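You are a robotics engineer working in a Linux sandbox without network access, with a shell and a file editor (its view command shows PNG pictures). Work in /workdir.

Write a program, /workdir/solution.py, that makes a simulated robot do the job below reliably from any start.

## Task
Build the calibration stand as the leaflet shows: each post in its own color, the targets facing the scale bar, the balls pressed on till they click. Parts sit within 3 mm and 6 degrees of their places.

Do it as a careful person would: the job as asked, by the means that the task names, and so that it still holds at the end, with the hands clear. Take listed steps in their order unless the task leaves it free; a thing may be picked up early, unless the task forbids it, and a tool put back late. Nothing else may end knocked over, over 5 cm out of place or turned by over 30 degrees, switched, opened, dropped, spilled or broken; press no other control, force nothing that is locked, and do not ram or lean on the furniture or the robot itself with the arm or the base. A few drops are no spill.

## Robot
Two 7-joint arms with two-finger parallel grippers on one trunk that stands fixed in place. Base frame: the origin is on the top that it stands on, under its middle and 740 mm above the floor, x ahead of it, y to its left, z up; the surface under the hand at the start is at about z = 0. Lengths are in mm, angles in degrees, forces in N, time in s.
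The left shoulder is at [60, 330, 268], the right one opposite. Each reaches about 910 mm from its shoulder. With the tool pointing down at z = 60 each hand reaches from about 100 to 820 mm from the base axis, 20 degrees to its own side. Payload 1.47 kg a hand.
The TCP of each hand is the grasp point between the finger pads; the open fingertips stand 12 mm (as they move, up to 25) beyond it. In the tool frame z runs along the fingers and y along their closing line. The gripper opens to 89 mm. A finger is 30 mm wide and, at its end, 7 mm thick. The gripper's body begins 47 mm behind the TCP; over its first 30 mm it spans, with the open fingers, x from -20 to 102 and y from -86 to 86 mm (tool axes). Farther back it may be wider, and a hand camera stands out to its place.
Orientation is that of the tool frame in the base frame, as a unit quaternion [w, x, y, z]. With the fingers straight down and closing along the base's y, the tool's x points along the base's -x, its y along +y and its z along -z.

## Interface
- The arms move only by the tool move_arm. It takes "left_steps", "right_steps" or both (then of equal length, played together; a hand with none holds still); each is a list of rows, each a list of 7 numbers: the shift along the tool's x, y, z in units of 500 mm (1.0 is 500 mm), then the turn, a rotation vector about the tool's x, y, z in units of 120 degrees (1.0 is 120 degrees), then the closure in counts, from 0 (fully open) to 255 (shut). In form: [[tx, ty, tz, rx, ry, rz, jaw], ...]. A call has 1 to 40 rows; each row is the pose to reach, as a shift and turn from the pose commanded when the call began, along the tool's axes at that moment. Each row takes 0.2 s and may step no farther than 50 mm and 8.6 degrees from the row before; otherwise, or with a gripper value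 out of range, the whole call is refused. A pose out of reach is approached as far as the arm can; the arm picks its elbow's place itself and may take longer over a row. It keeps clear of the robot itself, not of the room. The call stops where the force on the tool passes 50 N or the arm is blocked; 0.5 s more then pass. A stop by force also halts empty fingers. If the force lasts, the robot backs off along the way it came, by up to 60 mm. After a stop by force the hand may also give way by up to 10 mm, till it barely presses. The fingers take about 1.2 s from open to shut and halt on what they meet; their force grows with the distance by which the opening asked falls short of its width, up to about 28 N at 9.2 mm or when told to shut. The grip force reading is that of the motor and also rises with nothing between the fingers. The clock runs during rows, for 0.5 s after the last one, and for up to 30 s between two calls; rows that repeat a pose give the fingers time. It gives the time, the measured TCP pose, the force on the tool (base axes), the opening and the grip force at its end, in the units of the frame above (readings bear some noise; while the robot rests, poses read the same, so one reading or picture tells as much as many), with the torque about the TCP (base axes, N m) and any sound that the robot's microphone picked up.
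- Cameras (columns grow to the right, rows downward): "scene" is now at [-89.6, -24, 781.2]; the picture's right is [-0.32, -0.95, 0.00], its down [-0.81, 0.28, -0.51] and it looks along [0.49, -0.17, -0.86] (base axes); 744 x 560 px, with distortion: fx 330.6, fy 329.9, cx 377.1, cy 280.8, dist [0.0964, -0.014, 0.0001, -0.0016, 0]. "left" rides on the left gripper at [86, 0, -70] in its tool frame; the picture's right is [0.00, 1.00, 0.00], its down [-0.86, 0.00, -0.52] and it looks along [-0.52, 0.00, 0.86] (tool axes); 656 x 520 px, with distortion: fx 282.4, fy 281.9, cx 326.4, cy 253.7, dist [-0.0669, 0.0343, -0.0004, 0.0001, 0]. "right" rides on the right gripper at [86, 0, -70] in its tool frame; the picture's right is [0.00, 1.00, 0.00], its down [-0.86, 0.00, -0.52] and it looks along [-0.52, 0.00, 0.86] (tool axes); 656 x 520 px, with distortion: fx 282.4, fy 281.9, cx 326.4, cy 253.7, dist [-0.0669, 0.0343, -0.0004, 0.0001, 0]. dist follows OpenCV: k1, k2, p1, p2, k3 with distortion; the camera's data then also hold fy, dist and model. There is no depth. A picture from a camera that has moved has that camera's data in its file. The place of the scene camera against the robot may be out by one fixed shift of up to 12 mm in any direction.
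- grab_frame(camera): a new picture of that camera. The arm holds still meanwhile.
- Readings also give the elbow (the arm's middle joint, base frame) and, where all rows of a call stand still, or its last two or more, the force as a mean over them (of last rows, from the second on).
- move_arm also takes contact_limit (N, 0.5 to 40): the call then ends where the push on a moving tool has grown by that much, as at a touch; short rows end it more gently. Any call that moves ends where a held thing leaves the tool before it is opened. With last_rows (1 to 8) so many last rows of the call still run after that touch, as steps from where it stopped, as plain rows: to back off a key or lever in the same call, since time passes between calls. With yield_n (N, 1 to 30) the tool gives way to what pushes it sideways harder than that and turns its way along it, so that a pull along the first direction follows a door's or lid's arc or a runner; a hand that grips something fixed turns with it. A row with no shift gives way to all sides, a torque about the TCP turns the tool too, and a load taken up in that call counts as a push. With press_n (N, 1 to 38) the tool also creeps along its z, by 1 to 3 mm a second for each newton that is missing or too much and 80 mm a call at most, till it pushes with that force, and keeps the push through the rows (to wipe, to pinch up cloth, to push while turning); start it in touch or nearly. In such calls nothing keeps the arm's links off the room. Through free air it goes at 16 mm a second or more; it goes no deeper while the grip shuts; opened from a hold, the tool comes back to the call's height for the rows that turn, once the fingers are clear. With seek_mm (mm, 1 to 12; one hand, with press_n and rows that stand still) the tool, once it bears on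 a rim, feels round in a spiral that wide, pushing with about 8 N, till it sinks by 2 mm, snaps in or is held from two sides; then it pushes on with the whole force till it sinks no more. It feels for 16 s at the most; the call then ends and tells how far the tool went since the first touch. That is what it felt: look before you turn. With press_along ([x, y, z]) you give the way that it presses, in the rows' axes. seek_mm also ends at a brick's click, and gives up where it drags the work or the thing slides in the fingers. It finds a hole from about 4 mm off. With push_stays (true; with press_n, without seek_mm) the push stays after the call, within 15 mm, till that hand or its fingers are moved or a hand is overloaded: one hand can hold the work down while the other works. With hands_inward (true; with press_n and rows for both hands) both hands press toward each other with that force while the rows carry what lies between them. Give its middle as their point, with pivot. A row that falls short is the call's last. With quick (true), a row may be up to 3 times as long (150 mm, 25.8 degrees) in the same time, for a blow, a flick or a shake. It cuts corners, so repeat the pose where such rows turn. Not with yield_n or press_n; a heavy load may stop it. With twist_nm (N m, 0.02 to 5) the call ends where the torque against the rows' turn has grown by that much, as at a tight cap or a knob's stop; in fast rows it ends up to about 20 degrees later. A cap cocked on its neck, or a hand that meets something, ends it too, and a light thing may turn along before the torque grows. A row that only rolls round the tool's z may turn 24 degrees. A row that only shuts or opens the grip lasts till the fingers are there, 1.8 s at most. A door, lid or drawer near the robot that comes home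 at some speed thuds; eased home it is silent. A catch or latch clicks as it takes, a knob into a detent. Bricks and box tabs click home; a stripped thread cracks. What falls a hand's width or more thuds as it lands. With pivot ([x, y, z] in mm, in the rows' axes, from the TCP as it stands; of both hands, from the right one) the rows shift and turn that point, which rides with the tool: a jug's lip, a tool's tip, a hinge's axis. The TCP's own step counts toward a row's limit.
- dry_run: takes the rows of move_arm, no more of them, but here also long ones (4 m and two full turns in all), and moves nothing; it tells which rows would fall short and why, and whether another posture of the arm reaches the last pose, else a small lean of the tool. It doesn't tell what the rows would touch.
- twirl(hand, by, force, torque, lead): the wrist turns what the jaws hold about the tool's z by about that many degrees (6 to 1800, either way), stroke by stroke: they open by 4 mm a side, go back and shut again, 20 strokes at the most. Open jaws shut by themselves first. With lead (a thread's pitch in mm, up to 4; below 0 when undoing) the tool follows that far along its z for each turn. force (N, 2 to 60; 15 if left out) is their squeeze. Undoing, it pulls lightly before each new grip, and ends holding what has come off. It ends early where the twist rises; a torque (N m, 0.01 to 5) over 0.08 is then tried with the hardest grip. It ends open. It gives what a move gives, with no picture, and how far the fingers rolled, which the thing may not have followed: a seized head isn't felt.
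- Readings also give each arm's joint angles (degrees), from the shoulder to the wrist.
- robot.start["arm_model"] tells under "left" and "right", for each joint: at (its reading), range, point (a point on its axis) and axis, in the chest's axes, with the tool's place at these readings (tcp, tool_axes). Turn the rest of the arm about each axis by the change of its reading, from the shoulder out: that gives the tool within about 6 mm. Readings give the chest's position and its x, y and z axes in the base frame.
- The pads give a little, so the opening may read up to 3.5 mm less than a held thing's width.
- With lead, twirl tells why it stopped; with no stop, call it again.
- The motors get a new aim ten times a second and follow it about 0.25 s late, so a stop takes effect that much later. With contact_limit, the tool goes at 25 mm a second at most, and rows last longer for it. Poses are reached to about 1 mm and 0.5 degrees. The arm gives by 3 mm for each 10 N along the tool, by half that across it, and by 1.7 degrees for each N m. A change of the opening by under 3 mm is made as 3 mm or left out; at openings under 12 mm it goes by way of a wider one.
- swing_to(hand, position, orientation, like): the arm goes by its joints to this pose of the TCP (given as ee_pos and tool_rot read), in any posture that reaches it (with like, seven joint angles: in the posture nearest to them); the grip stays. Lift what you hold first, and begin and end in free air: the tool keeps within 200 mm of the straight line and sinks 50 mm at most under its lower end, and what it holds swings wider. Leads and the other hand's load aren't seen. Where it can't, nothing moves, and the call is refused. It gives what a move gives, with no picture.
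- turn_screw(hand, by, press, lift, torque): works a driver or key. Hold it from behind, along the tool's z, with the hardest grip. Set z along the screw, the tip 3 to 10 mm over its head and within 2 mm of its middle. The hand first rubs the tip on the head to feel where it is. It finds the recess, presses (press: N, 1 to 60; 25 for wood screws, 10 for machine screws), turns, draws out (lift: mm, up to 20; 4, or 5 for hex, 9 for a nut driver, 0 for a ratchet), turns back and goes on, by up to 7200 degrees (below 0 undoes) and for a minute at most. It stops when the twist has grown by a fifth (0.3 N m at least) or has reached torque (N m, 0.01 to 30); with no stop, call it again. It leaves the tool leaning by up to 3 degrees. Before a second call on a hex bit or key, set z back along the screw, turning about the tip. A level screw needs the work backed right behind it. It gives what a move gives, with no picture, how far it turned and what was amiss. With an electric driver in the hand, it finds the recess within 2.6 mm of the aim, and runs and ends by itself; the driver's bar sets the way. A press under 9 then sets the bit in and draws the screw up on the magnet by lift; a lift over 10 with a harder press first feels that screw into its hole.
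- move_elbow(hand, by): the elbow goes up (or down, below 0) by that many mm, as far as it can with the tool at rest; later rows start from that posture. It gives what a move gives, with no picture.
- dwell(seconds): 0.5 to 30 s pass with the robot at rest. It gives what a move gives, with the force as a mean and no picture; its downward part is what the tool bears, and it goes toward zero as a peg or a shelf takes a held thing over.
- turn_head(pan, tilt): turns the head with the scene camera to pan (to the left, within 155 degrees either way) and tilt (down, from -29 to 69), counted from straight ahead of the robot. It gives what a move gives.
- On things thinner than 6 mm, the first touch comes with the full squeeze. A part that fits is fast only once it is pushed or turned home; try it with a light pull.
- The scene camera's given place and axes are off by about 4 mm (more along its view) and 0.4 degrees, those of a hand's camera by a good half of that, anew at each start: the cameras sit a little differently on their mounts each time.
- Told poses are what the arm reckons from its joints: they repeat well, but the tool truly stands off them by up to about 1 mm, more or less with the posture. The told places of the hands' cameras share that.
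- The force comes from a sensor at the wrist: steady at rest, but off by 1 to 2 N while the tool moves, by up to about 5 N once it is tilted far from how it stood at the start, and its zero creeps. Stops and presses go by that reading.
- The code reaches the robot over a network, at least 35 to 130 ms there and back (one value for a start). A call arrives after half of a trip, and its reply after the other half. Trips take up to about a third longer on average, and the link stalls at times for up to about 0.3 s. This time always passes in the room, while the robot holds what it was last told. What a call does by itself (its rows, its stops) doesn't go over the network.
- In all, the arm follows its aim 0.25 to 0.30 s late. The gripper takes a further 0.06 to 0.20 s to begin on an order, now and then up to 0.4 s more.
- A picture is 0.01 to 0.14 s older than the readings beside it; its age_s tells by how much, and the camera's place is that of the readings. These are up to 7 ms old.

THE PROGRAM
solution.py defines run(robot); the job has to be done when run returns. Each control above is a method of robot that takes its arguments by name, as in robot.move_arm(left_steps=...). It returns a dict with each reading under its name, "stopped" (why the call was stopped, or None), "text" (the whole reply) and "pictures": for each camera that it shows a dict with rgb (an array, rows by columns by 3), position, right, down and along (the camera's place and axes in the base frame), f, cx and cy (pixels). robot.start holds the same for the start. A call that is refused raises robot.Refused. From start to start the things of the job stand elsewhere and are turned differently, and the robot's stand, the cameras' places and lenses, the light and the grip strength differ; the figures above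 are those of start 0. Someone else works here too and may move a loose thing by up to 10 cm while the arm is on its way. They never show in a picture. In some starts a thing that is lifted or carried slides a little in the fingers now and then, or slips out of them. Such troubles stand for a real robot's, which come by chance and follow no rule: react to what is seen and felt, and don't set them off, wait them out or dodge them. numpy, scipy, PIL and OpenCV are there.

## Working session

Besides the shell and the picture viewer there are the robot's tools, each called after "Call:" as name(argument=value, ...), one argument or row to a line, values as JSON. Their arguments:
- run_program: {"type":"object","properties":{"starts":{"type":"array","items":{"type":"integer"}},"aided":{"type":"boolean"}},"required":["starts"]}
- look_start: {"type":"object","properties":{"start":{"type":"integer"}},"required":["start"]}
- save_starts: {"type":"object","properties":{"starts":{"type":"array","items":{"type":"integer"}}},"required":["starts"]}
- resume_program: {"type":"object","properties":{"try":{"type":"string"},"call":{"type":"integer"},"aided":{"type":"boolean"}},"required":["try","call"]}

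Start 0 reads:
time: 0.0
left_ee_pos: [380.0, 96.7, 329.5]
left_tool_rot: [0.0, 0.0, 1.0, 0.0]
left_force: [0.0, 0.0, 0.0]
left_wrist_torque: [0.0, 0.0, 0.0]
left_opening: 88.8
left_grip_force: 0.0
left_joint angles: [43.1, -16.2, -6.0, 116.8, -1.7, 79.3, -142.3]
left_elbow: [41.0, 356.0, 564.0]
right_ee_pos: [417.8, -281.9, 271.8]
right_tool_rot: [0.0, 0.001, 1.0, 0.0]
right_force: [0.0, 0.0, 0.0]
right_wrist_torque: [0.0, 0.0, 0.0]
right_opening: 88.8
right_grip_force: 0.1
right_joint angles: [82.8, -49.1, -54.8, 128.9, -38.2, 85.9, -136.8]
right_elbow: [76.9, -534.9, 483.0]
chest position: [0.0, 0.2, 268.0]
chest axes: [[1.0, -0.0002, 0.0], [0.0002, 1.0, 0.0], [0.0, 0.0, 1.0]]
head pan, tilt: [-18.8, 59.2]
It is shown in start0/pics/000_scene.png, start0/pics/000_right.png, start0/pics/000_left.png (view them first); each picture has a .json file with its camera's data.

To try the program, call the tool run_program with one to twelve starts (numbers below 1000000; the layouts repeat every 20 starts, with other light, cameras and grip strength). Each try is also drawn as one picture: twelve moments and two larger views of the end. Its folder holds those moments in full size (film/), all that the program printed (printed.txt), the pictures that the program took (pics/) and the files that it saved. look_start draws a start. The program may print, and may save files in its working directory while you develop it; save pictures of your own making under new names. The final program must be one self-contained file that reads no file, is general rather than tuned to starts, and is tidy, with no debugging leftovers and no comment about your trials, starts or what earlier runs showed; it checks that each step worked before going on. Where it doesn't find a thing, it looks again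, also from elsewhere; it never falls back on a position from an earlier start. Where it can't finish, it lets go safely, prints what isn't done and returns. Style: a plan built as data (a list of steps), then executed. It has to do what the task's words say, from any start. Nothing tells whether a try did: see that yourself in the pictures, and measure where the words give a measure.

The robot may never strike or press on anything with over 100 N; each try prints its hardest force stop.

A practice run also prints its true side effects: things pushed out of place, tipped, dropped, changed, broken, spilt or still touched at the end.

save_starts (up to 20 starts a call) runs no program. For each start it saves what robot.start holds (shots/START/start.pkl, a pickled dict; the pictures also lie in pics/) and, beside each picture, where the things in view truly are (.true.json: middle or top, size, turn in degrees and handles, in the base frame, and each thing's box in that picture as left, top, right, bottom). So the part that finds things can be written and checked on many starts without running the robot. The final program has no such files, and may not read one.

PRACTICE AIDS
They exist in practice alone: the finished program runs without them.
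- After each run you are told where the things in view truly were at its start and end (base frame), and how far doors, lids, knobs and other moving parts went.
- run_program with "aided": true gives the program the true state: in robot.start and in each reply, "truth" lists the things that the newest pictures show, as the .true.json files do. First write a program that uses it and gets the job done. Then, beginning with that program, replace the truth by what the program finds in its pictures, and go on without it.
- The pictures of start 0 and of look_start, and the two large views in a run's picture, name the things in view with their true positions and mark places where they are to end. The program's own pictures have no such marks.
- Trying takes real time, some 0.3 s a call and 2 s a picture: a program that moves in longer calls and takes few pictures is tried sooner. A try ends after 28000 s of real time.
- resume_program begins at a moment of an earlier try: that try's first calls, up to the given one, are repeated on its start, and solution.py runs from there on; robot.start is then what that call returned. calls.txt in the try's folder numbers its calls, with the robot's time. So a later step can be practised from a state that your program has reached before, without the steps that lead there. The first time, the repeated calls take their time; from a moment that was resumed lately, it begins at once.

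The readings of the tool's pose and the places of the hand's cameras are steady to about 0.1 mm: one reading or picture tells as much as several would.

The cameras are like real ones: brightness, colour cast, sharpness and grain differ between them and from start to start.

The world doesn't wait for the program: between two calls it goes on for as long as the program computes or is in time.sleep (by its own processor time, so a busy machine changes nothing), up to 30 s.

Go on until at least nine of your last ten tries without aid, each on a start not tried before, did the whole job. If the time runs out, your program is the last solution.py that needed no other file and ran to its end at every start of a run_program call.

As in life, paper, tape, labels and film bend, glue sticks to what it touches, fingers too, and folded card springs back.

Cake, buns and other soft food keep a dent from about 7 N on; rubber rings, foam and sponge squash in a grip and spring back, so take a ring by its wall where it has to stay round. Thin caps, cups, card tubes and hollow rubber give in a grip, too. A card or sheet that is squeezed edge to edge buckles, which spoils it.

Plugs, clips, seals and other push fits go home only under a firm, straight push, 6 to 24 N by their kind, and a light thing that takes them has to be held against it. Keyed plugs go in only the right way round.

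```bash
cd /workdir; ls -laR . | head -50; cat start0/pics/*.json
```

```text
.:
total 16
drwxr-xr-x  4 agent agent 4096 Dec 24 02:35 .
drwxr-xr-x 22 root  root  4096 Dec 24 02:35 ..
drwxr-xr-x  2 agent agent 4096 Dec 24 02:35 pics
drwxr-xr-x  3 agent agent 4096 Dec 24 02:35 start0

./pics:
total 8
drwxr-xr-x 2 agent agent 4096 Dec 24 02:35 .
drwxr-xr-x 4 agent agent 4096 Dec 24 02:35 ..

./start0:
total 12
drwxr-xr-x 3 agent agent 4096 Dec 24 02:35 .
drwxr-xr-x 4 agent agent 4096 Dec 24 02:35 ..
drwxr-xr-x 2 agent agent 4096 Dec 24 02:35 pics

./start0/pics:
total 1400
drwxr-xr-x 2 agent agent   4096 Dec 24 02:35 .
drwxr-xr-x 3 agent agent   4096 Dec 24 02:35 ..
-rw-r--r-- 1 agent agent    268 Jan  1  1970 000_left.json
-rw-r--r-- 1 agent agent 391057 Jan  1  1970 000_left.png
-rw-r--r-- 1 agent agent    273 Jan  1  1970 000_right.json
-rw-r--r-- 1 agent agent 440433 Jan  1  1970 000_right.png
-rw-r--r-- 1 agent agent    274 Jan  1  1970 000_scene.json
-rw-r--r-- 1 agent agent 573520 Jan  1  1970 000_scene.png
{"position": [293.5, 97.0, 400.1], "right": [-0.0003, 1.0, 0.0003], "down": [0.856, 0.0001, 0.5171], "along": [0.5171, 0.0004, -0.856], "f": 282.4, "cx": 326.4, "cy": 253.7, "fy": 281.9, "dist": [-0.0669, 0.0343, -0.0004, 0.0001, 0], "model": "radial", "age_s": 0.036}{"position": [332.7, -281.4, 342.1], "right": [0.0018, 1.0, 0.0001], "down": [0.8564, -0.0016, 0.5163], "along": [0.5163, -0.0008, -0.8564], "f": 282.4, "cx": 326.4, "cy": 253.7, "fy": 281.9, "dist": [-0.0669, 0.0343, -0.0004, 0.0001, 0], "model": "radial", "age_s": 0.031}{"position": [-89.6, -24.0, 781.2], "right": [-0.3228, -0.9465, 0.0], "down": [-0.8126, 0.2771, -0.5128], "along": [0.4853, -0.1655, -0.8585], "f": 330.6, "cx": 377.1, "cy": 280.8, "fy": 329.9, "dist": [0.0964, -0.014, 0.0001, -0.0016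, 0], "model": "radial", "age_s": 0.039}
```

View /workdir/start0/pics/000_scene.png

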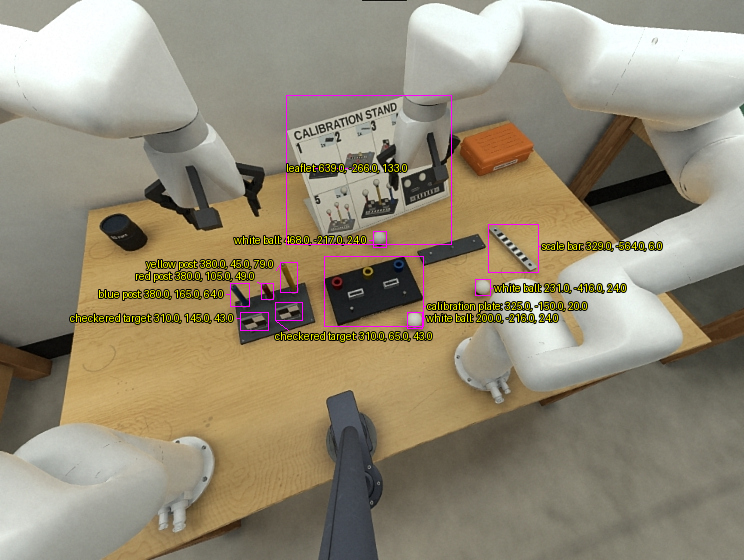

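View /workdir/start0/pics/000_right.png

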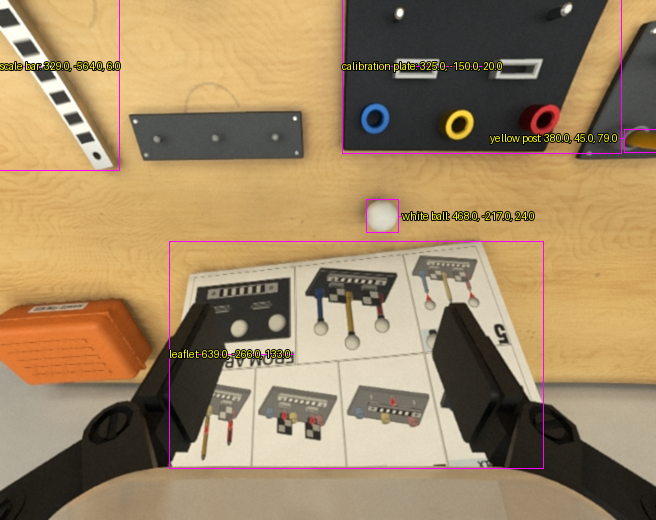

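View /workdir/start0/pics/000_left.png

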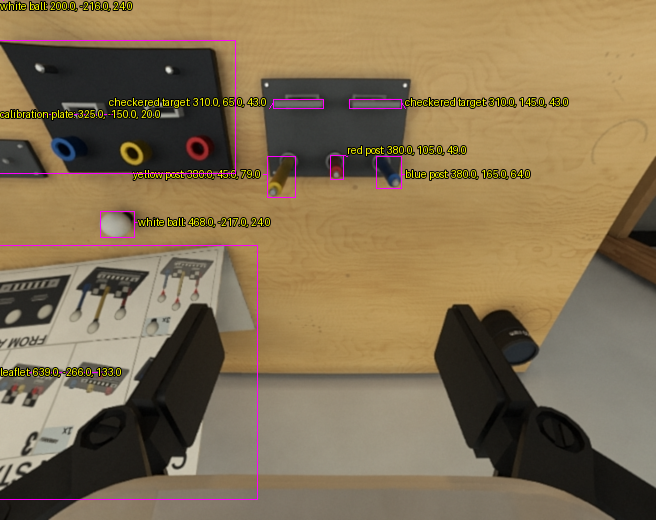

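Call:
save_starts(
  starts=[0,1,2,3,4,5,6,7,8,9,10,11,12,13,14,15,16,17,18,19],
)

```text
shots/0: start.pkl, pics/000_scene.true.json, pics/000_right.true.json, pics/000_left.true.json
shots/1: start.pkl, pics/000_scene.true.json, pics/000_right.true.json, pics/000_left.true.json
shots/2: start.pkl, pics/000_scene.true.json, pics/000_right.true.json, pics/000_left.true.json
shots/3: start.pkl, pics/000_scene.true.json, pics/000_right.true.json, pics/000_left.true.json
shots/4: start.pkl, pics/000_scene.true.json, pics/000_right.true.json, pics/000_left.true.json
shots/5: start.pkl, pics/000_scene.true.json, pics/000_right.true.json, pics/000_left.true.json
shots/6: start.pkl, pics/000_scene.true.json, pics/000_right.true.json, pics/000_left.true.json
shots/7: start.pkl, pics/000_scene.true.json, pics/000_right.true.json, pics/000_left.true.json
shots/8: start.pkl, pics/000_scene.true.json, pics/000_right.true.json, pics/000_left.true.json
shots/9: start.pkl, pics/000_scene.true.json, pics/000_right.true.json, pics/000_left.true.json
shots/10: start.pkl, pics/000_scene.true.json, pics/000_right.true.json, pics/000_left.true.json
shots/11: start.pkl, pics/000_scene.true.json, pics/000_right.true.json, pics/000_left.true.json
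shots/12: start.pkl, pics/000_scene.true.json, pics/000_right.true.json, pics/000_left.true.json
shots/13: start.pkl, pics/000_scene.true.json, pics/000_right.true.json, pics/000_left.true.json
shots/14: start.pkl, pics/000_scene.true.json, pics/000_right.true.json, pics/000_left.true.json
shots/15: start.pkl, pics/000_scene.true.json, pics/000_right.true.json, pics/000_left.true.json
shots/16: start.pkl, pics/000_scene.true.json, pics/000_right.true.json, pics/000_left.true.json
shots/17: start.pkl, pics/000_scene.true.json, pics/000_right.true.json, pics/000_left.true.json
shots/18: start.pkl, pics/000_scene.true.json, pics/000_right.true.json, pics/000_left.true.json
shots/19: start.pkl, pics/000_scene.true.json, pics/000_right.true.json, pics/000_left.true.json
```

```bash
cd /workdir; ls -R shots | head -40; nproc; free -g; python3 -c "import cv2, scipy, numpy, sys; print(cv2.__version__, scipy.__version__, numpy.__version__, sys.version)"; pip list 2>/dev/null
```

```text
shots:
0
1
10
11
12
13
14
15
16
17
18
19
2
3
4
5
6
7
8
9

shots/0:
pics
start.pkl

shots/0/pics:
000_left.json
000_left.png
000_left.true.json
000_right.json
000_right.png
000_right.true.json
000_scene.json
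000_scene.png
000_scene.true.json

shots/1:
pics
start.pkl
2
               total        used        free      shared  buff/cache   available
Mem:               3           0           3           0           0           3
Swap:              0           0           0
4.12.0 1.16.1 2.3.5 3.13.15 (main, Aug  5 2026, 12:25:43) [GCC 15.3.0]
```

```bash
cd /workdir; cat shots/0/pics/000_scene.true.json; echo; cat shots/0/pics/000_left.true.json; echo; python3 -c "
import pickle
s=pickle.load(open('shots/0/start.pkl','rb'))
for k,v in s.items():
    if k=='pictures':
        for c,p in v.items(): print(c,{a:(b if a!='rgb' else b.shape) for a,b in p.items()})
    else: print(k,':',v)
"
```

```text
{"time_s": 0.0, "things": [{"name": "blue post", "centre": [380.0, 165.0, 64.0], "size": [14.0, 14.0, 110.0], "yaw": -90.0, "tilt": 0, "foot_top_z": [9.0, 119.0], "box": [230, 283, 249, 306]}, {"name": "red post", "centre": [380.0, 105.0, 49.0], "size": [14.0, 14.0, 80.0], "yaw": -90.0, "tilt": 0, "foot_top_z": [9.0, 89.0], "box": [261, 283, 273, 299]}, {"name": "yellow post", "centre": [380.0, 45.0, 79.0], "size": [14.0, 14.0, 140.0], "yaw": -90.0, "tilt": 0, "foot_top_z": [9.0, 149.0], "box": [280, 262, 297, 292]}, {"name": "checkered target", "centre": [310.0, 145.0, 43.0], "size": [50.0, 6.0, 68.0], "yaw": -90.0, "tilt": 0, "foot_top_z": [9.0, 77.0], "box": [240, 312, 268, 330]}, {"name": "checkered target", "centre": [310.0, 65.0, 43.0], "size": [50.0, 6.0, 68.0], "yaw": -90.0, "tilt": 0, "foot_top_z": [9.0, 77.0], "box": [275, 302, 302, 320]}, {"name": "scale bar", "centre": [329.0, -564.0, 6.0], "size": [170.0, 24.0, 12.0], "yaw": 11.0, "tilt": 0, "foot_top_z": [0.0, 12.0], "box": [488, 224, 538, 272]}, {"name": "white ball", "centre": [468.0, -217.0, 24.0], "size": [38.0, 38.0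, 48.0], "yaw": 122.0, "tilt": 0, "foot_top_z": [0.0, 48.0], "box": [373, 231, 386, 247]}, {"name": "white ball", "centre": [231.0, -416.0, 24.0], "size": [38.0, 38.0, 48.0], "yaw": -72.0, "tilt": 0, "foot_top_z": [0.0, 48.0], "box": [475, 279, 490, 295]}, {"name": "white ball", "centre": [200.0, -216.0, 24.0], "size": [38.0, 38.0, 48.0], "yaw": 55.0, "tilt": 0, "foot_top_z": [0.0, 48.0], "box": [407, 312, 422, 328]}, {"name": "leaflet", "centre": [639.0, -266.0, 133.0], "size": [420.0, 193.0, 265.0], "yaw": -83.0, "tilt": 0, "foot_top_z": [0.0, 265.0], "box": [286, 95, 451, 244]}, {"name": "calibration plate", "centre": [325.0, -150.0, 20.0], "size": [230.0, 140.0, 40.0], "yaw": -90.0, "tilt": 0, "foot_top_z": [0.0, 40.0], "box": [324, 256, 423, 326]}]}
{"time_s": 0.0, "things": [{"name": "blue post", "centre": [380.0, 165.0, 64.0], "size": [14.0, 14.0, 110.0], "yaw": -90.0, "tilt": 0, "foot_top_z": [9.0, 119.0], "box": [376, 156, 401, 188]}, {"name": "red post", "centre": [380.0, 105.0, 49.0], "size": [14.0, 14.0, 80.0], "yaw": -90.0, "tilt": 0, "foot_top_z": [9.0, 89.0], "box": [330, 155, 343, 179]}, {"name": "yellow post", "centre": [380.0, 45.0, 79.0], "size": [14.0, 14.0, 140.0], "yaw": -90.0, "tilt": 0, "foot_top_z": [9.0, 149.0], "box": [267, 156, 295, 197]}, {"name": "checkered target", "centre": [310.0, 145.0, 43.0], "size": [50.0, 6.0, 68.0], "yaw": -90.0, "tilt": 0, "foot_top_z": [9.0, 77.0], "box": [349, 99, 401, 108]}, {"name": "checkered target", "centre": [310.0, 65.0, 43.0], "size": [50.0, 6.0, 68.0], "yaw": -90.0, "tilt": 0, "foot_top_z": [9.0, 77.0], "box": [273, 99, 323, 108]}, {"name": "scale bar", "centre": [329.0, -564.0, 6.0], "size": [170.0, 24.0, 12.0], "yaw": 11.0, "tilt": 0, "foot_top_z": [0.0, 12.0]}, {"name": "white ball", "centre": [468.0,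 -217.0, 24.0], "size": [38.0, 38.0, 48.0], "yaw": 122.0, "tilt": 0, "foot_top_z": [0.0, 48.0], "box": [100, 211, 134, 237]}, {"name": "white ball", "centre": [231.0, -416.0, 24.0], "size": [38.0, 38.0, 48.0], "yaw": -72.0, "tilt": 0, "foot_top_z": [0.0, 48.0]}, {"name": "white ball", "centre": [200.0, -216.0, 24.0], "size": [38.0, 38.0, 48.0], "yaw": 55.0, "tilt": 0, "foot_top_z": [0.0, 48.0], "box": [-33, -35, 39, -5]}, {"name": "leaflet", "centre": [639.0, -266.0, 133.0], "size": [420.0, 193.0, 265.0], "yaw": -83.0, "tilt": 0, "foot_top_z": [0.0, 265.0], "box": [-30, 245, 257, 499]}, {"name": "calibration plate", "centre": [325.0, -150.0, 20.0], "size": [230.0, 140.0, 40.0], "yaw": -90.0, "tilt": 0, "foot_top_z": [0.0, 40.0], "box": [-1, 40, 235, 173]}]}
stopped : None
text : time: 0.0
left_ee_pos: [380.0, 96.7, 329.5]
left_tool_rot: [0.0, 0.0, 1.0, 0.0]
left_force: [0.0, 0.0, 0.0]
left_wrist_torque: [0.0, 0.0, 0.0]
left_opening: 88.8
left_grip_force: 0.0
left_joint angles: [43.1, -16.2, -6.0, 116.8, -1.7, 79.3, -142.3]
left_elbow: [41.0, 356.0, 564.0]
right_ee_pos: [417.8, -281.9, 271.8]
right_tool_rot: [0.0, 0.001, 1.0, 0.0]
right_force: [0.0, 0.0, 0.0]
right_wrist_torque: [0.0, 0.0, 0.0]
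right_opening: 88.8
right_grip_force: 0.1
right_joint angles: [82.8, -49.1, -54.8, 128.9, -38.2, 85.9, -136.8]
right_elbow: [76.9, -534.9, 483.0]
chest position: [0.0, 0.2, 268.0]
chest axes: [[1.0, -0.0002, 0.0], [0.0002, 1.0, 0.0], [0.0, 0.0, 1.0]]
head pan, tilt: [-18.8, 59.2]
time : 0.0
left_ee_pos : [380.0, 96.7, 329.5]
left_tool_rot : [0.0, 0.0, 1.0, 0.0]
left_force : [0.0, 0.0, 0.0]
left_wrist_torque : [0.0, 0.0, 0.0]
left_opening : 88.8
left_grip_force : 0.0
left_joint angles : [43.1, -16.2, -6.0, 116.8, -1.7, 79.3, -142.3]
left_elbow : [41.0, 356.0, 564.0]
right_ee_pos : [417.8, -281.9, 271.8]
right_tool_rot : [0.0, 0.001, 1.0, 0.0]
right_force : [0.0, 0.0, 0.0]
right_wrist_torque : [0.0, 0.0, 0.0]
right_opening : 88.8
right_grip_force : 0.1
right_joint angles : [82.8, -49.1, -54.8, 128.9, -38.2, 85.9, -136.8]
right_elbow : [76.9, -534.9, 483.0]
chest position : [0.0, 0.2, 268.0]
chest axes : [[1.0, -0.0002, 0.0], [0.0002, 1.0, 0.0], [0.0, 0.0, 1.0]]
head pan, tilt : [-18.8, 59.2]
scene {'position': array([-89.6, -24. , 781.2]), 'right': array([-0.3228, -0.9465,  0.    ]), 'down': array([-0.8126,  0.2771, -0.5128]), 'along': array([ 0.4853, -0.1655, -0.8585]), 'f': 330.6, 'cx': 377.1, 'cy': 280.8, 'fy': 329.9, 'dist': array([ 0.0964, -0.014 ,  0.0001, -0.0016,  0.    ]), 'model': 'radial', 'age_s': 0.039, 'rgb': (560, 744, 3)}
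right {'position': array([ 332.7, -281.4,  342.1]), 'right': array([1.8e-03, 1.0e+00, 1.0e-04]), 'down': array([ 0.8564, -0.0016,  0.5163]), 'along': array([ 5.163e-01, -8.000e-04, -8.564e-01]), 'f': 282.4, 'cx': 326.4, 'cy': 253.7, 'fy': 281.9, 'dist': array([-0.0669,  0.0343, -0.0004,  0.0001,  0.    ]), 'model': 'radial', 'age_s': 0.031, 'rgb': (520, 656, 3)}
left {'position': array([293.5,  97. , 400.1]), 'right': array([-3.e-04,  1.e+00,  3.e-04]), 'down': array([8.560e-01, 1.000e-04, 5.171e-01]), 'along': array([ 5.171e-01,  4.000e-04, -8.560e-01]), 'f': 282.4, 'cx': 326.4, 'cy': 253.7, 'fy': 281.9, 'dist': array([-0.0669,  0.0343, -0.0004,  0.0001,  0.    ]), 'model': 'radial', 'age_s': 0.036, 'rgb': (520, 656, 3)}
arm_model : {'left': {'at': [43.09, -16.21, -6.01, 116.84, -1.69, 79.31, -142.32], 'range': [[-175.0, 175.0], [-116.0, 118.0], [-175.0, 175.0], [-3.0, 181.0], [-175.0, 175.0], [-95.0, 178.0], [-175.0, 175.0]], 'point': [[60.0, 330.0, 0.0], [60.0, 330.0, 0.0], [0.3, 385.9, 281.4], [40.6, 355.6, 296.0], [320.0, 143.2, 308.4], [320.0, 143.2, 308.4], [380.1, 96.8, 211.4]], 'axis': [[0.0, 0.0, -1.0], [0.6831, 0.7303, 0.0], [0.2039, -0.1907, -0.9602], [0.6059, 0.795, -0.0292], [-0.7782, 0.5999, 0.1859], [0.6105, 0.792, -0.0003], [0.0005, 0.0, 1.0]], 'slides': [False, False, False, False, False, False, False], 'tcp': [380.0, 96.8, 61.6], 'tool_axes': [[-1.0, -0.0009, 0.0005], [-0.0009, 1.0, 0.0], [-0.0005, 0.0, -1.0]]}, 'right': {'at': [82.8, -49.08, -54.83, 128.9, -38.24, 85.87, -136.79], 'range': [[-175.0, 175.0], [-116.0, 118.0], [-175.0, 175.0], [-3.0, 181.0], [-175.0, 175.0], [-95.0, 178.0], [-175.0, 175.0]], 'point': [[60.0, -330.0, 0.0], [60.0, -330.0, 0.0], [32.3, -549.7, 191.9], [77.3, -535.4, 214.8], [362.5, -333.7, 250.6], [362.5, -333.7, 250.6], [417.9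, -281.7, 153.6]], 'axis': [[0.0, 0.0, 1.0], [-0.9921, 0.1253, 0.0], [-0.0947, -0.7497, 0.655], [-0.5044, 0.6034, 0.6177], [0.7274, 0.6823, -0.0725], [-0.6841, 0.7294, 0.0005], [-0.0007, 0.0, -1.0]], 'slides': [False, False, False, False, False, False, False], 'tcp': [417.8, -281.7, 3.8], 'tool_axes': [[-1.0, 0.0008, 0.0007], [0.0008, 1.0, 0.0], [-0.0007, 0.0, -1.0]]}}
```

```bash
cd /workdir; mkdir -p v; python3 -c "
from PIL import Image
for j in range(0,20,4):
    M=Image.new('RGB',(744*2,560*2))
    for k in range(4):
        M.paste(Image.open(f'shots/{j+k}/pics/000_scene.png'),((k%2)*744,(k//2)*560))
    M.save(f'v/m{j}.png')
"
```

```text
(no output)
```

View /workdir/v/m0.png

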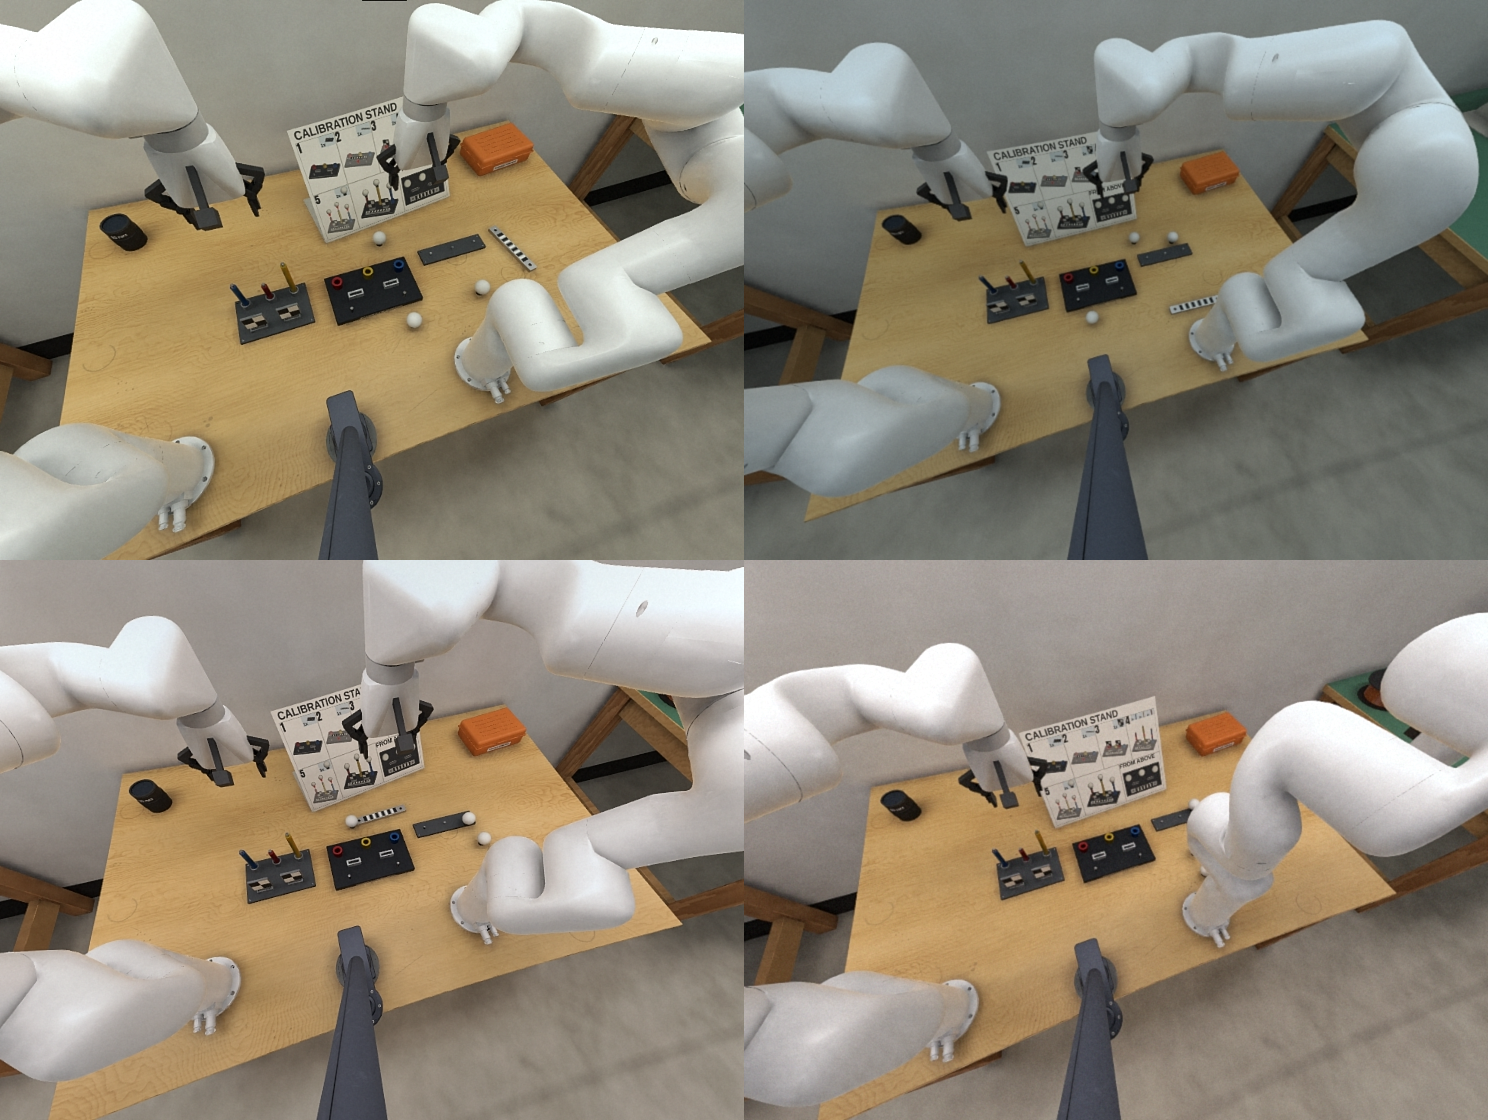

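View /workdir/v/m4.png

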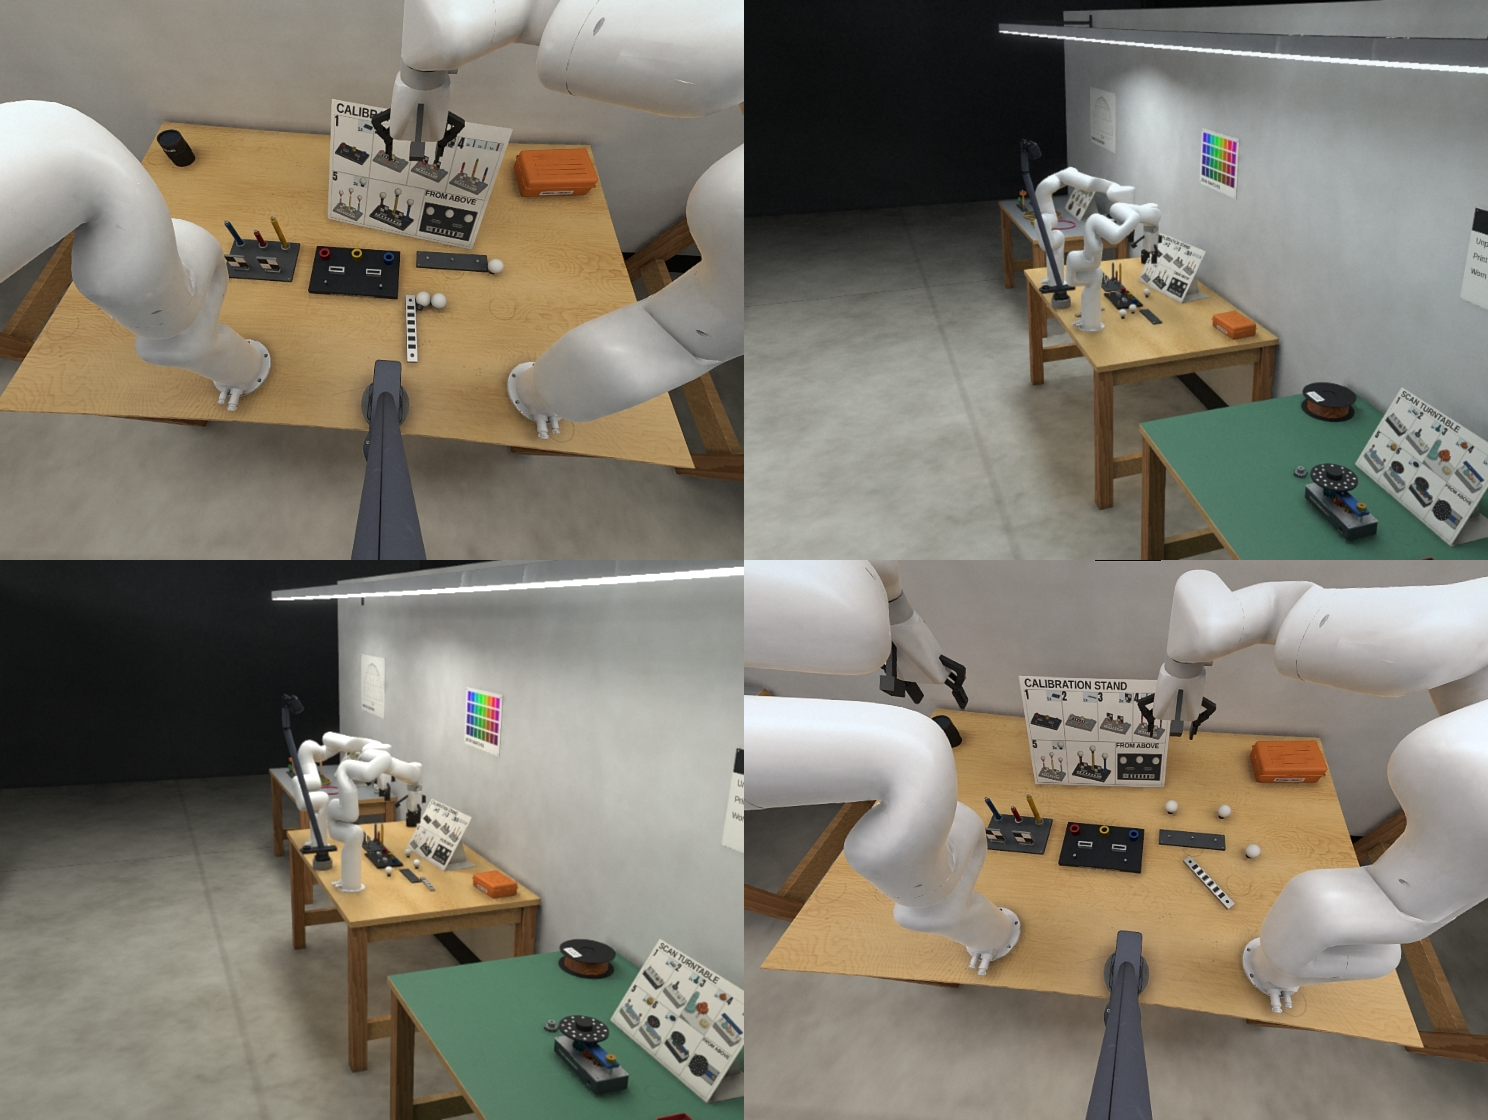

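```bash
cd /workdir; python3 -c "
import json,pickle
for s in range(20):
    t=json.load(open(f'shots/{s}/pics/000_scene.true.json'))['things']
    st=pickle.load(open(f'shots/{s}/start.pkl','rb'))
    print(s,'L',st['left_ee_pos'],'R',st['right_ee_pos'],st['pictures']['scene']['position'],st['text'].split('head pan')[1].strip())
    print('   ',' | '.join(f\"{x['name'].replace('checkered ','').replace('calibration ','').replace(' post','').replace('white ','')} {x['centre'][0]:.0f},{x['centre'][1]:.0f},{x['centre'][2]:.0f} y{x['yaw']:.0f}\"+(f' t{x[\"tilt\"]}' if x['tilt'] else '') for x in t))
"
```

```text
0 L [380.0, 96.7, 329.5] R [417.8, -281.9, 271.8] [-89.6 -24.  781.2] , tilt: [-18.8, 59.2]
    blue 380,165,64 y-90 | red 380,105,49 y-90 | yellow 380,45,79 y-90 | target 310,145,43 y-90 | target 310,65,43 y-90 | scale bar 329,-564,6 y11 | ball 468,-217,24 y122 | ball 231,-416,24 y-72 | ball 200,-216,24 y55 | leaflet 639,-266,133 y-83 | plate 325,-150,20 y-90
1 L [427.6, 176.8, 306.4] R [435.1, -156.9, 285.2] [-90.3 -18.9 779.1] , tilt: [-15.2, 60.8]
    blue 380,265,64 y-90 | red 380,205,49 y-90 | yellow 380,145,79 y-90 | target 310,245,43 y-90 | target 310,165,43 y-90 | scale bar 172,-332,6 y89 | ball 464,-218,24 y63 | ball 209,-9,24 y-58 | ball 429,-349,24 y-64 | leaflet 652,-46,133 y-87 | plate 325,-50,20 y-90
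2 L [436.3, 152.7, 265.5] R [353.9, -166.6, 345.5] [-89.9 -19.3 779.6] , tilt: [-15.4, 60.4]
    blue 330,215,64 y-90 | red 330,155,49 y-90 | yellow 330,95,79 y-90 | target 260,195,43 y-90 | target 260,115,43 y-90 | scale bar 415,-171,6 y94 | ball 403,-77,24 y-45 | ball 311,-420,33 y-93 | ball 239,-438,24 y-92 | plate 275,-100,20 y-90 | leaflet 621,-152,133 y-79 | camera lens 640,480,40 y-90
3 L [388.2, 52.4, 288.2] R [131.1, -724.1, 306.4] [-88.9 -25.3 782.2] , tilt: [-19.6, 58.4]
    blue 380,165,64 y-90 | red 380,105,49 y-90 | yellow 380,45,79 y-90 | target 310,145,43 y-90 | target 310,65,43 y-90 | scale bar 173,-520,6 y14 | ball 241,-389,24 y16 | ball 167,-386,24 y106 | ball 395,-459,33 y88 | plate 325,-150,20 y-90 | leaflet 591,-199,133 y-85
4 L [212.5, 700.3, 333.9] R [461.7, -22.1, 286.7] [-90.3   5.2 776.9] , tilt: [4.3, 62.5]
    blue 380,415,64 y-90 | red 380,355,49 y-90 | yellow 380,295,79 y-90 | target 310,395,43 y-90 | target 310,315,43 y-90 | scale bar 183,-52,6 y3 | ball 251,-77,17 y-70 t76 | ball 359,-262,24 y-174 | ball 249,-116,24 y-57 | leaflet 554,-22,133 y-100 | plate 325,100,20 y-90Traceback (most recent call last):
  File "<string>", line 6, in <module>
    print(s,'L',st['left_ee_pos'],'R',st['right_ee_pos'],st['pictures']['scene']['position'],st['text'].split('head pan')[1].strip())
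                                                                                             ~~~~~~~~~~~~~~~~~~~~~~~~~~~~^^^
IndexError: list index out of range
```

```bash
cd /workdir; python3 -c "
import json,pickle
for s in range(5,20):
    t=json.load(open(f'shots/{s}/pics/000_scene.true.json'))['things']
    st=pickle.load(open(f'shots/{s}/start.pkl','rb'))
    print(s,'L',st['left_ee_pos'],st['left_tool_rot'],'R',st['right_ee_pos'],st['right_tool_rot'],st['pictures']['scene']['position'],st.get('head pan, tilt'), st['chest position'],st['pictures']['scene']['rgb'].shape,st['pictures']['left']['rgb'].shape, st['pictures']['left']['f'])
    print('   ',' | '.join(f\"{x['name'].replace('checkered ','').replace('calibration ','').replace(' post','').replace('white ','')} {x['centre'][0]:.0f},{x['centre'][1]:.0f},{x['centre'][2]:.0f} y{x['yaw']:.0f}\"+(f' t{x[\"tilt\"]}' if x['tilt'] else '') for x in t))
"
python3 -c "
import pickle
print(pickle.load(open('/workdir/shots/5/start.pkl','rb'))['text'])"
```

```text
5 L [432.4, 164.6, 286.1] [0.001, 0.0, 1.0, -0.001] R [420.5, -193.6, 273.0] [0.0, 0.001, 1.0, 0.0] [ -939.5 -3498.2  1417.4] None [-0.1, -0.0, 268.2] (560, 744, 3) (520, 656, 3) 282.4
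    blue 380,265,64 y-90 | red 380,205,49 y-90 | yellow 380,145,79 y-90 | target 310,245,43 y-90 | target 310,165,43 y-90 | scale bar 110,-151,6 y-163 | ball 244,-272,24 y-113 | ball 470,-28,24 y125 | ball 316,-224,24 y-170 | plate 325,-50,20 y-90 | leaflet 655,42,133 y-78
6 L [402.9, 227.7, 288.7] [0.0, 0.0, 1.0, 0.0] R [449.5, -108.2, 251.4] [0.0, -0.001, 1.0, 0.0] [ -805.8 -3464.5  1261.4] None [-0.1, -0.1, 268.0] (560, 744, 3) (520, 656, 3) 282.4
    blue 380,315,64 y-90 | red 380,255,49 y-90 | yellow 380,195,79 y-90 | target 310,295,43 y-90 | target 310,215,43 y-90 | scale bar 418,-392,6 y-94 | ball 451,-155,24 y115 | ball 470,24,24 y-82 | ball 283,-218,24 y161 | leaflet 637,-17,133 y-83 | plate 325,0,20 y-90
7 L [480.9, 460.7, 330.5] [0.0, 0.0, 1.0, 0.0] R [526.4, -54.0, 262.5] [0.0, 0.0, 1.0, 0.0] [-87.5   8.  779.8] [6.3, 60.2] [0.0, 0.1, 268.0] (560, 744, 3) (520, 656, 3) 282.4
    blue 380,415,64 y-90 | red 380,355,49 y-90 | yellow 380,295,79 y-90 | target 310,395,43 y-90 | target 310,315,43 y-90 | scale bar 252,-196,6 y42 | ball 477,-91,24 y-162 | ball 475,-247,24 y76 | ball 348,-315,24 y134 | leaflet 648,150,133 y-85 | plate 325,100,20 y-90 | camera lens 690,680,40 y-90
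8 L [411.9, 386.1, 270.3] [0.0, 0.001, 1.0, 0.0] R [388.6, -44.2, 341.5] [0.001, -0.001, 1.0, -0.001] [-90.2  -0.8 776.9] [-0.7, 62.5] [-0.0, 0.1, 268.3] (560, 744, 3) (520, 656, 3) 282.4
    blue 380,365,64 y-90 | red 380,305,49 y-90 | yellow 380,245,79 y-90 | target 310,345,43 y-90 | target 310,265,43 y-90 | scale bar 119,-170,6 y-90 | ball 216,-305,24 y-75 | ball 268,-148,24 y150 | ball 495,22,24 y-179 | plate 325,50,20 y-90 | leaflet 672,74,133 y-97 | camera lens 690,630,40 y-90
9 L [421.0, 334.2, 249.9] [0.001, 0.002, 1.0, 0.0] R [455.9, -78.5, 273.4] [0.0, 0.0, 1.0, 0.0] [-90.2   8.1 777.3] [6.7, 62.2] [-0.1, -0.2, 267.8] (560, 744, 3) (520, 656, 3) 282.4
    blue 280,365,64 y-90 | red 280,305,49 y-90 | yellow 280,245,79 y-90 | target 210,345,43 y-90 | target 210,265,43 y-90 | scale bar 94,-158,6 y-80 | ball 411,-301,24 y178 | ball 186,-109,24 y-58 | ball 358,-58,24 y-168 | leaflet 564,-21,133 y-92 | plate 225,50,20 y-90 | camera lens 590,630,40 y-90
10 L [396.9, 356.2, 276.8] [0.0, 0.001, 1.0, 0.001] R [530.9, -24.0, 321.0] [0.0, 0.0, 1.0, 0.0] [-94.7  -4.7 773.4] [-4.1, 65.6] [0.0, 0.0, 268.1] (560, 744, 3) (520, 656, 3) 282.4
    blue 330,315,64 y-90 | red 330,255,49 y-90 | yellow 330,195,79 y-90 | target 260,295,43 y-90 | target 260,215,43 y-90 | scale bar 113,-221,6 y-158 | ball 442,40,24 y176 | ball 414,-171,24 y-1 | ball 243,-186,24 y74 | leaflet 586,-53,133 y-90 | plate 275,0,20 y-90 | camera lens 640,580,40 y-90
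11 L [455.0, 272.4, 310.8] [0.001, 0.001, 1.0, 0.001] R [371.0, -124.2, 306.3] [0.0, -0.001, 1.0, -0.001] [-9.030e+01 -5.000e-01  7.769e+02] [-0.5, 62.6] [0.3, 0.0, 267.8] (560, 744, 3) (520, 656, 3) 282.4
    blue 330,315,64 y-90 | red 330,255,49 y-90 | yellow 330,195,79 y-90 | target 260,295,43 y-90 | target 260,215,43 y-90 | scale bar 125,-201,6 y-22 | ball 324,-335,33 y-19 | ball 244,-328,24 y-150 | ball 393,-92,24 y-162 | leaflet 558,53,133 y-83 | plate 275,0,20 y-90 | camera lens 640,580,40 y-90
12 L [371.8, 524.2, 352.2] [0.0, 0.0, 1.0, 0.0] R [462.4, 5.2, 326.1] [0.0, 0.0, 1.0, 0.0] [-100.2   23.4  772.4] [21.4, 66.4] [-0.1, -0.0, 268.0] (560, 744, 3) (520, 656, 3) 282.4
    blue 280,415,64 y-90 | red 280,355,49 y-90 | yellow 280,295,79 y-90 | target 210,395,43 y-90 | target 210,315,43 y-90 | scale bar 355,80,6 y109 | ball 368,-116,24 y27 | ball 97,22,24 y20 | ball 128,-169,24 y30 | leaflet 542,102,133 y-94 | plate 225,100,20 y-90 | camera lens 590,680,40 y-90
13 L [352.6, 438.5, 352.4] [0.0, 0.001, 1.0, 0.001] R [389.6, 39.9, 335.4] [0.0, 0.0, 1.0, 0.0] [-92.8  11.4 775.5] [9.6, 63.7] [-0.1, 0.0, 268.1] (560, 744, 3) (520, 656, 3) 282.4
    blue 330,415,64 y-90 | red 330,355,49 y-90 | yellow 330,295,79 y-90 | target 260,395,43 y-90 | target 260,315,43 y-90 | scale bar 335,-313,6 y173 | ball 423,161,24 y87 | ball 149,-74,24 y8 | ball 215,-65,24 y-84 | leaflet 588,-20,133 y-84 | plate 275,100,20 y-90
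14 L [425.5, 181.8, 243.4] [0.0, -0.001, 1.0, -0.001] R [376.8, -104.8, 334.2] [-0.001, 0.002, 1.0, 0.0] [-85.3  -8.3 782. ] [-6.4, 58.6] [-0.0, 0.1, 267.9] (560, 744, 3) (520, 656, 3) 282.4
    blue 380,315,64 y-90 | red 380,255,49 y-90 | yellow 380,195,79 y-90 | target 310,295,43 y-90 | target 310,215,43 y-90 | scale bar 321,-244,6 y-75 | ball 189,-301,24 y29 | ball 293,-393,24 y49 | ball 532,-303,24 y59 | leaflet 614,26,133 y-106 | plate 325,0,20 y-90
15 L [344.5, 185.1, 351.4] [0.0, 0.0, 1.0, 0.0] R [477.7, -105.2, 252.2] [0.001, 0.0, 1.0, 0.001] [-93.3 -12.6 775.3] [-10.8, 63.9] [0.0, -0.1, 267.8] (560, 744, 3) (520, 656, 3) 282.4
    blue 330,265,64 y-90 | red 330,205,49 y-90 | yellow 330,145,79 y-90 | target 260,245,43 y-90 | target 260,165,43 y-90 | scale bar 331,-470,6 y26 | ball 423,-32,24 y87 | ball 129,-187,24 y110 | ball 396,-103,24 y93 | leaflet 594,-39,133 y-99 | plate 275,-50,20 y-90
16 L [384.2, 258.6, 351.3] [0.001, -0.001, 1.0, 0.001] R [381.5, -88.3, 299.9] [0.0, 0.0, 1.0, 0.0] [-1196.2 -3781.5  1445.8] None [0.1, -0.2, 268.0] (560, 744, 3) (520, 656, 3) 282.4
    blue 380,315,64 y-90 | red 380,255,49 y-90 | yellow 380,195,79 y-90 | target 310,295,43 y-90 | target 310,215,43 y-90 | scale bar 336,-404,6 y-76 | ball 291,-256,24 y-149 | ball 481,-303,24 y-30 | ball 298,-181,24 y133 | plate 325,0,20 y-90 | leaflet 622,2,133 y-87
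17 L [546.0, 380.1, 247.6] [0.001, -0.001, 1.0, 0.0] R [452.6, -96.9, 257.6] [0.0, 0.0, 1.0, 0.0] [-98.9  -6.  770.3] [-5.6, 68.3] [0.1, -0.0, 268.0] (560, 744, 3) (520, 656, 3) 282.4
    blue 280,315,64 y-90 | red 280,255,49 y-90 | yellow 280,195,79 y-90 | target 210,295,43 y-90 | target 210,215,43 y-90 | scale bar 222,-299,6 y-79 | ball 63,-151,24 y-17 | ball 93,-219,24 y109 | ball 300,-186,33 y74 | leaflet 556,-11,133 y-71 | camera lens 590,580,40 y-90 | plate 225,0,20 y-90
18 L [458.6, 65.5, 241.8] [0.0, 0.0, 1.0, 0.0] R [414.9, -262.7, 269.1] [0.0, 0.0, 1.0, 0.0] [-90.3 -16.9 778.7] [-13.6, 61.1] [0.1, -0.0, 267.9] (560, 744, 3) (520, 656, 3) 282.4
    blue 380,165,64 y-90 | red 380,105,49 y-90 | yellow 380,45,79 y-90 | target 310,145,43 y-90 | target 310,65,43 y-90 | scale bar 308,-397,6 y-69 | ball 234,-326,24 y-175 | ball 464,-213,24 y-3 | plate 325,-150,20 y-90 | leaflet 649,-126,133 y-86
19 L [356.6, 501.0, 351.7] [0.0, -0.001, 1.0, 0.0] R [388.0, 53.4, 347.9] [0.0, 0.0, 1.0, 0.0] [-97.2   9.2 771.8] [8.3, 66.9] [-0.2, 0.0, 268.1] (560, 744, 3) (520, 656, 3) 282.4
    blue 330,415,64 y-90 | red 330,355,49 y-90 | yellow 330,295,79 y-90 | target 260,395,43 y-90 | target 260,315,43 y-90 | scale bar 120,-171,6 y54 | ball 126,9,24 y-31 | ball 222,-206,24 y-99 | ball 289,-318,24 y68 | leaflet 524,27,133 y-78 | plate 275,100,20 y-90
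time: 0.0
left_ee_pos: [432.4, 164.6, 286.1]
left_tool_rot: [0.001, 0.0, 1.0, -0.001]
left_force: [0.0, 0.0, 0.0]
left_wrist_torque: [0.0, 0.0, 0.0]
left_opening: 88.8
left_grip_force: 0.0
left_joint angles: [39.6, -14.2, -14.0, 121.7, -3.5, 72.0, -153.0]
left_elbow: [51.1, 354.0, 564.9]
right_ee_pos: [420.5, -193.6, 273.0]
right_tool_rot: [0.0, 0.001, 1.0, 0.0]
right_force: [0.0, 0.0, 0.0]
right_wrist_torque: [0.0, 0.0, 0.0]
right_opening: 88.8
right_grip_force: 0.1
right_joint angles: [80.7, -29.8, -49.8, 126.5, -23.1, 75.1, -138.7]
right_elbow: [81.2, -451.0, 539.0]
chest position: [-0.1, -0.0, 268.2]
chest axes: [[1.0, -0.0002, 0.0], [0.0002, 1.0, 0.0], [0.0, 0.0, 1.0]]
```

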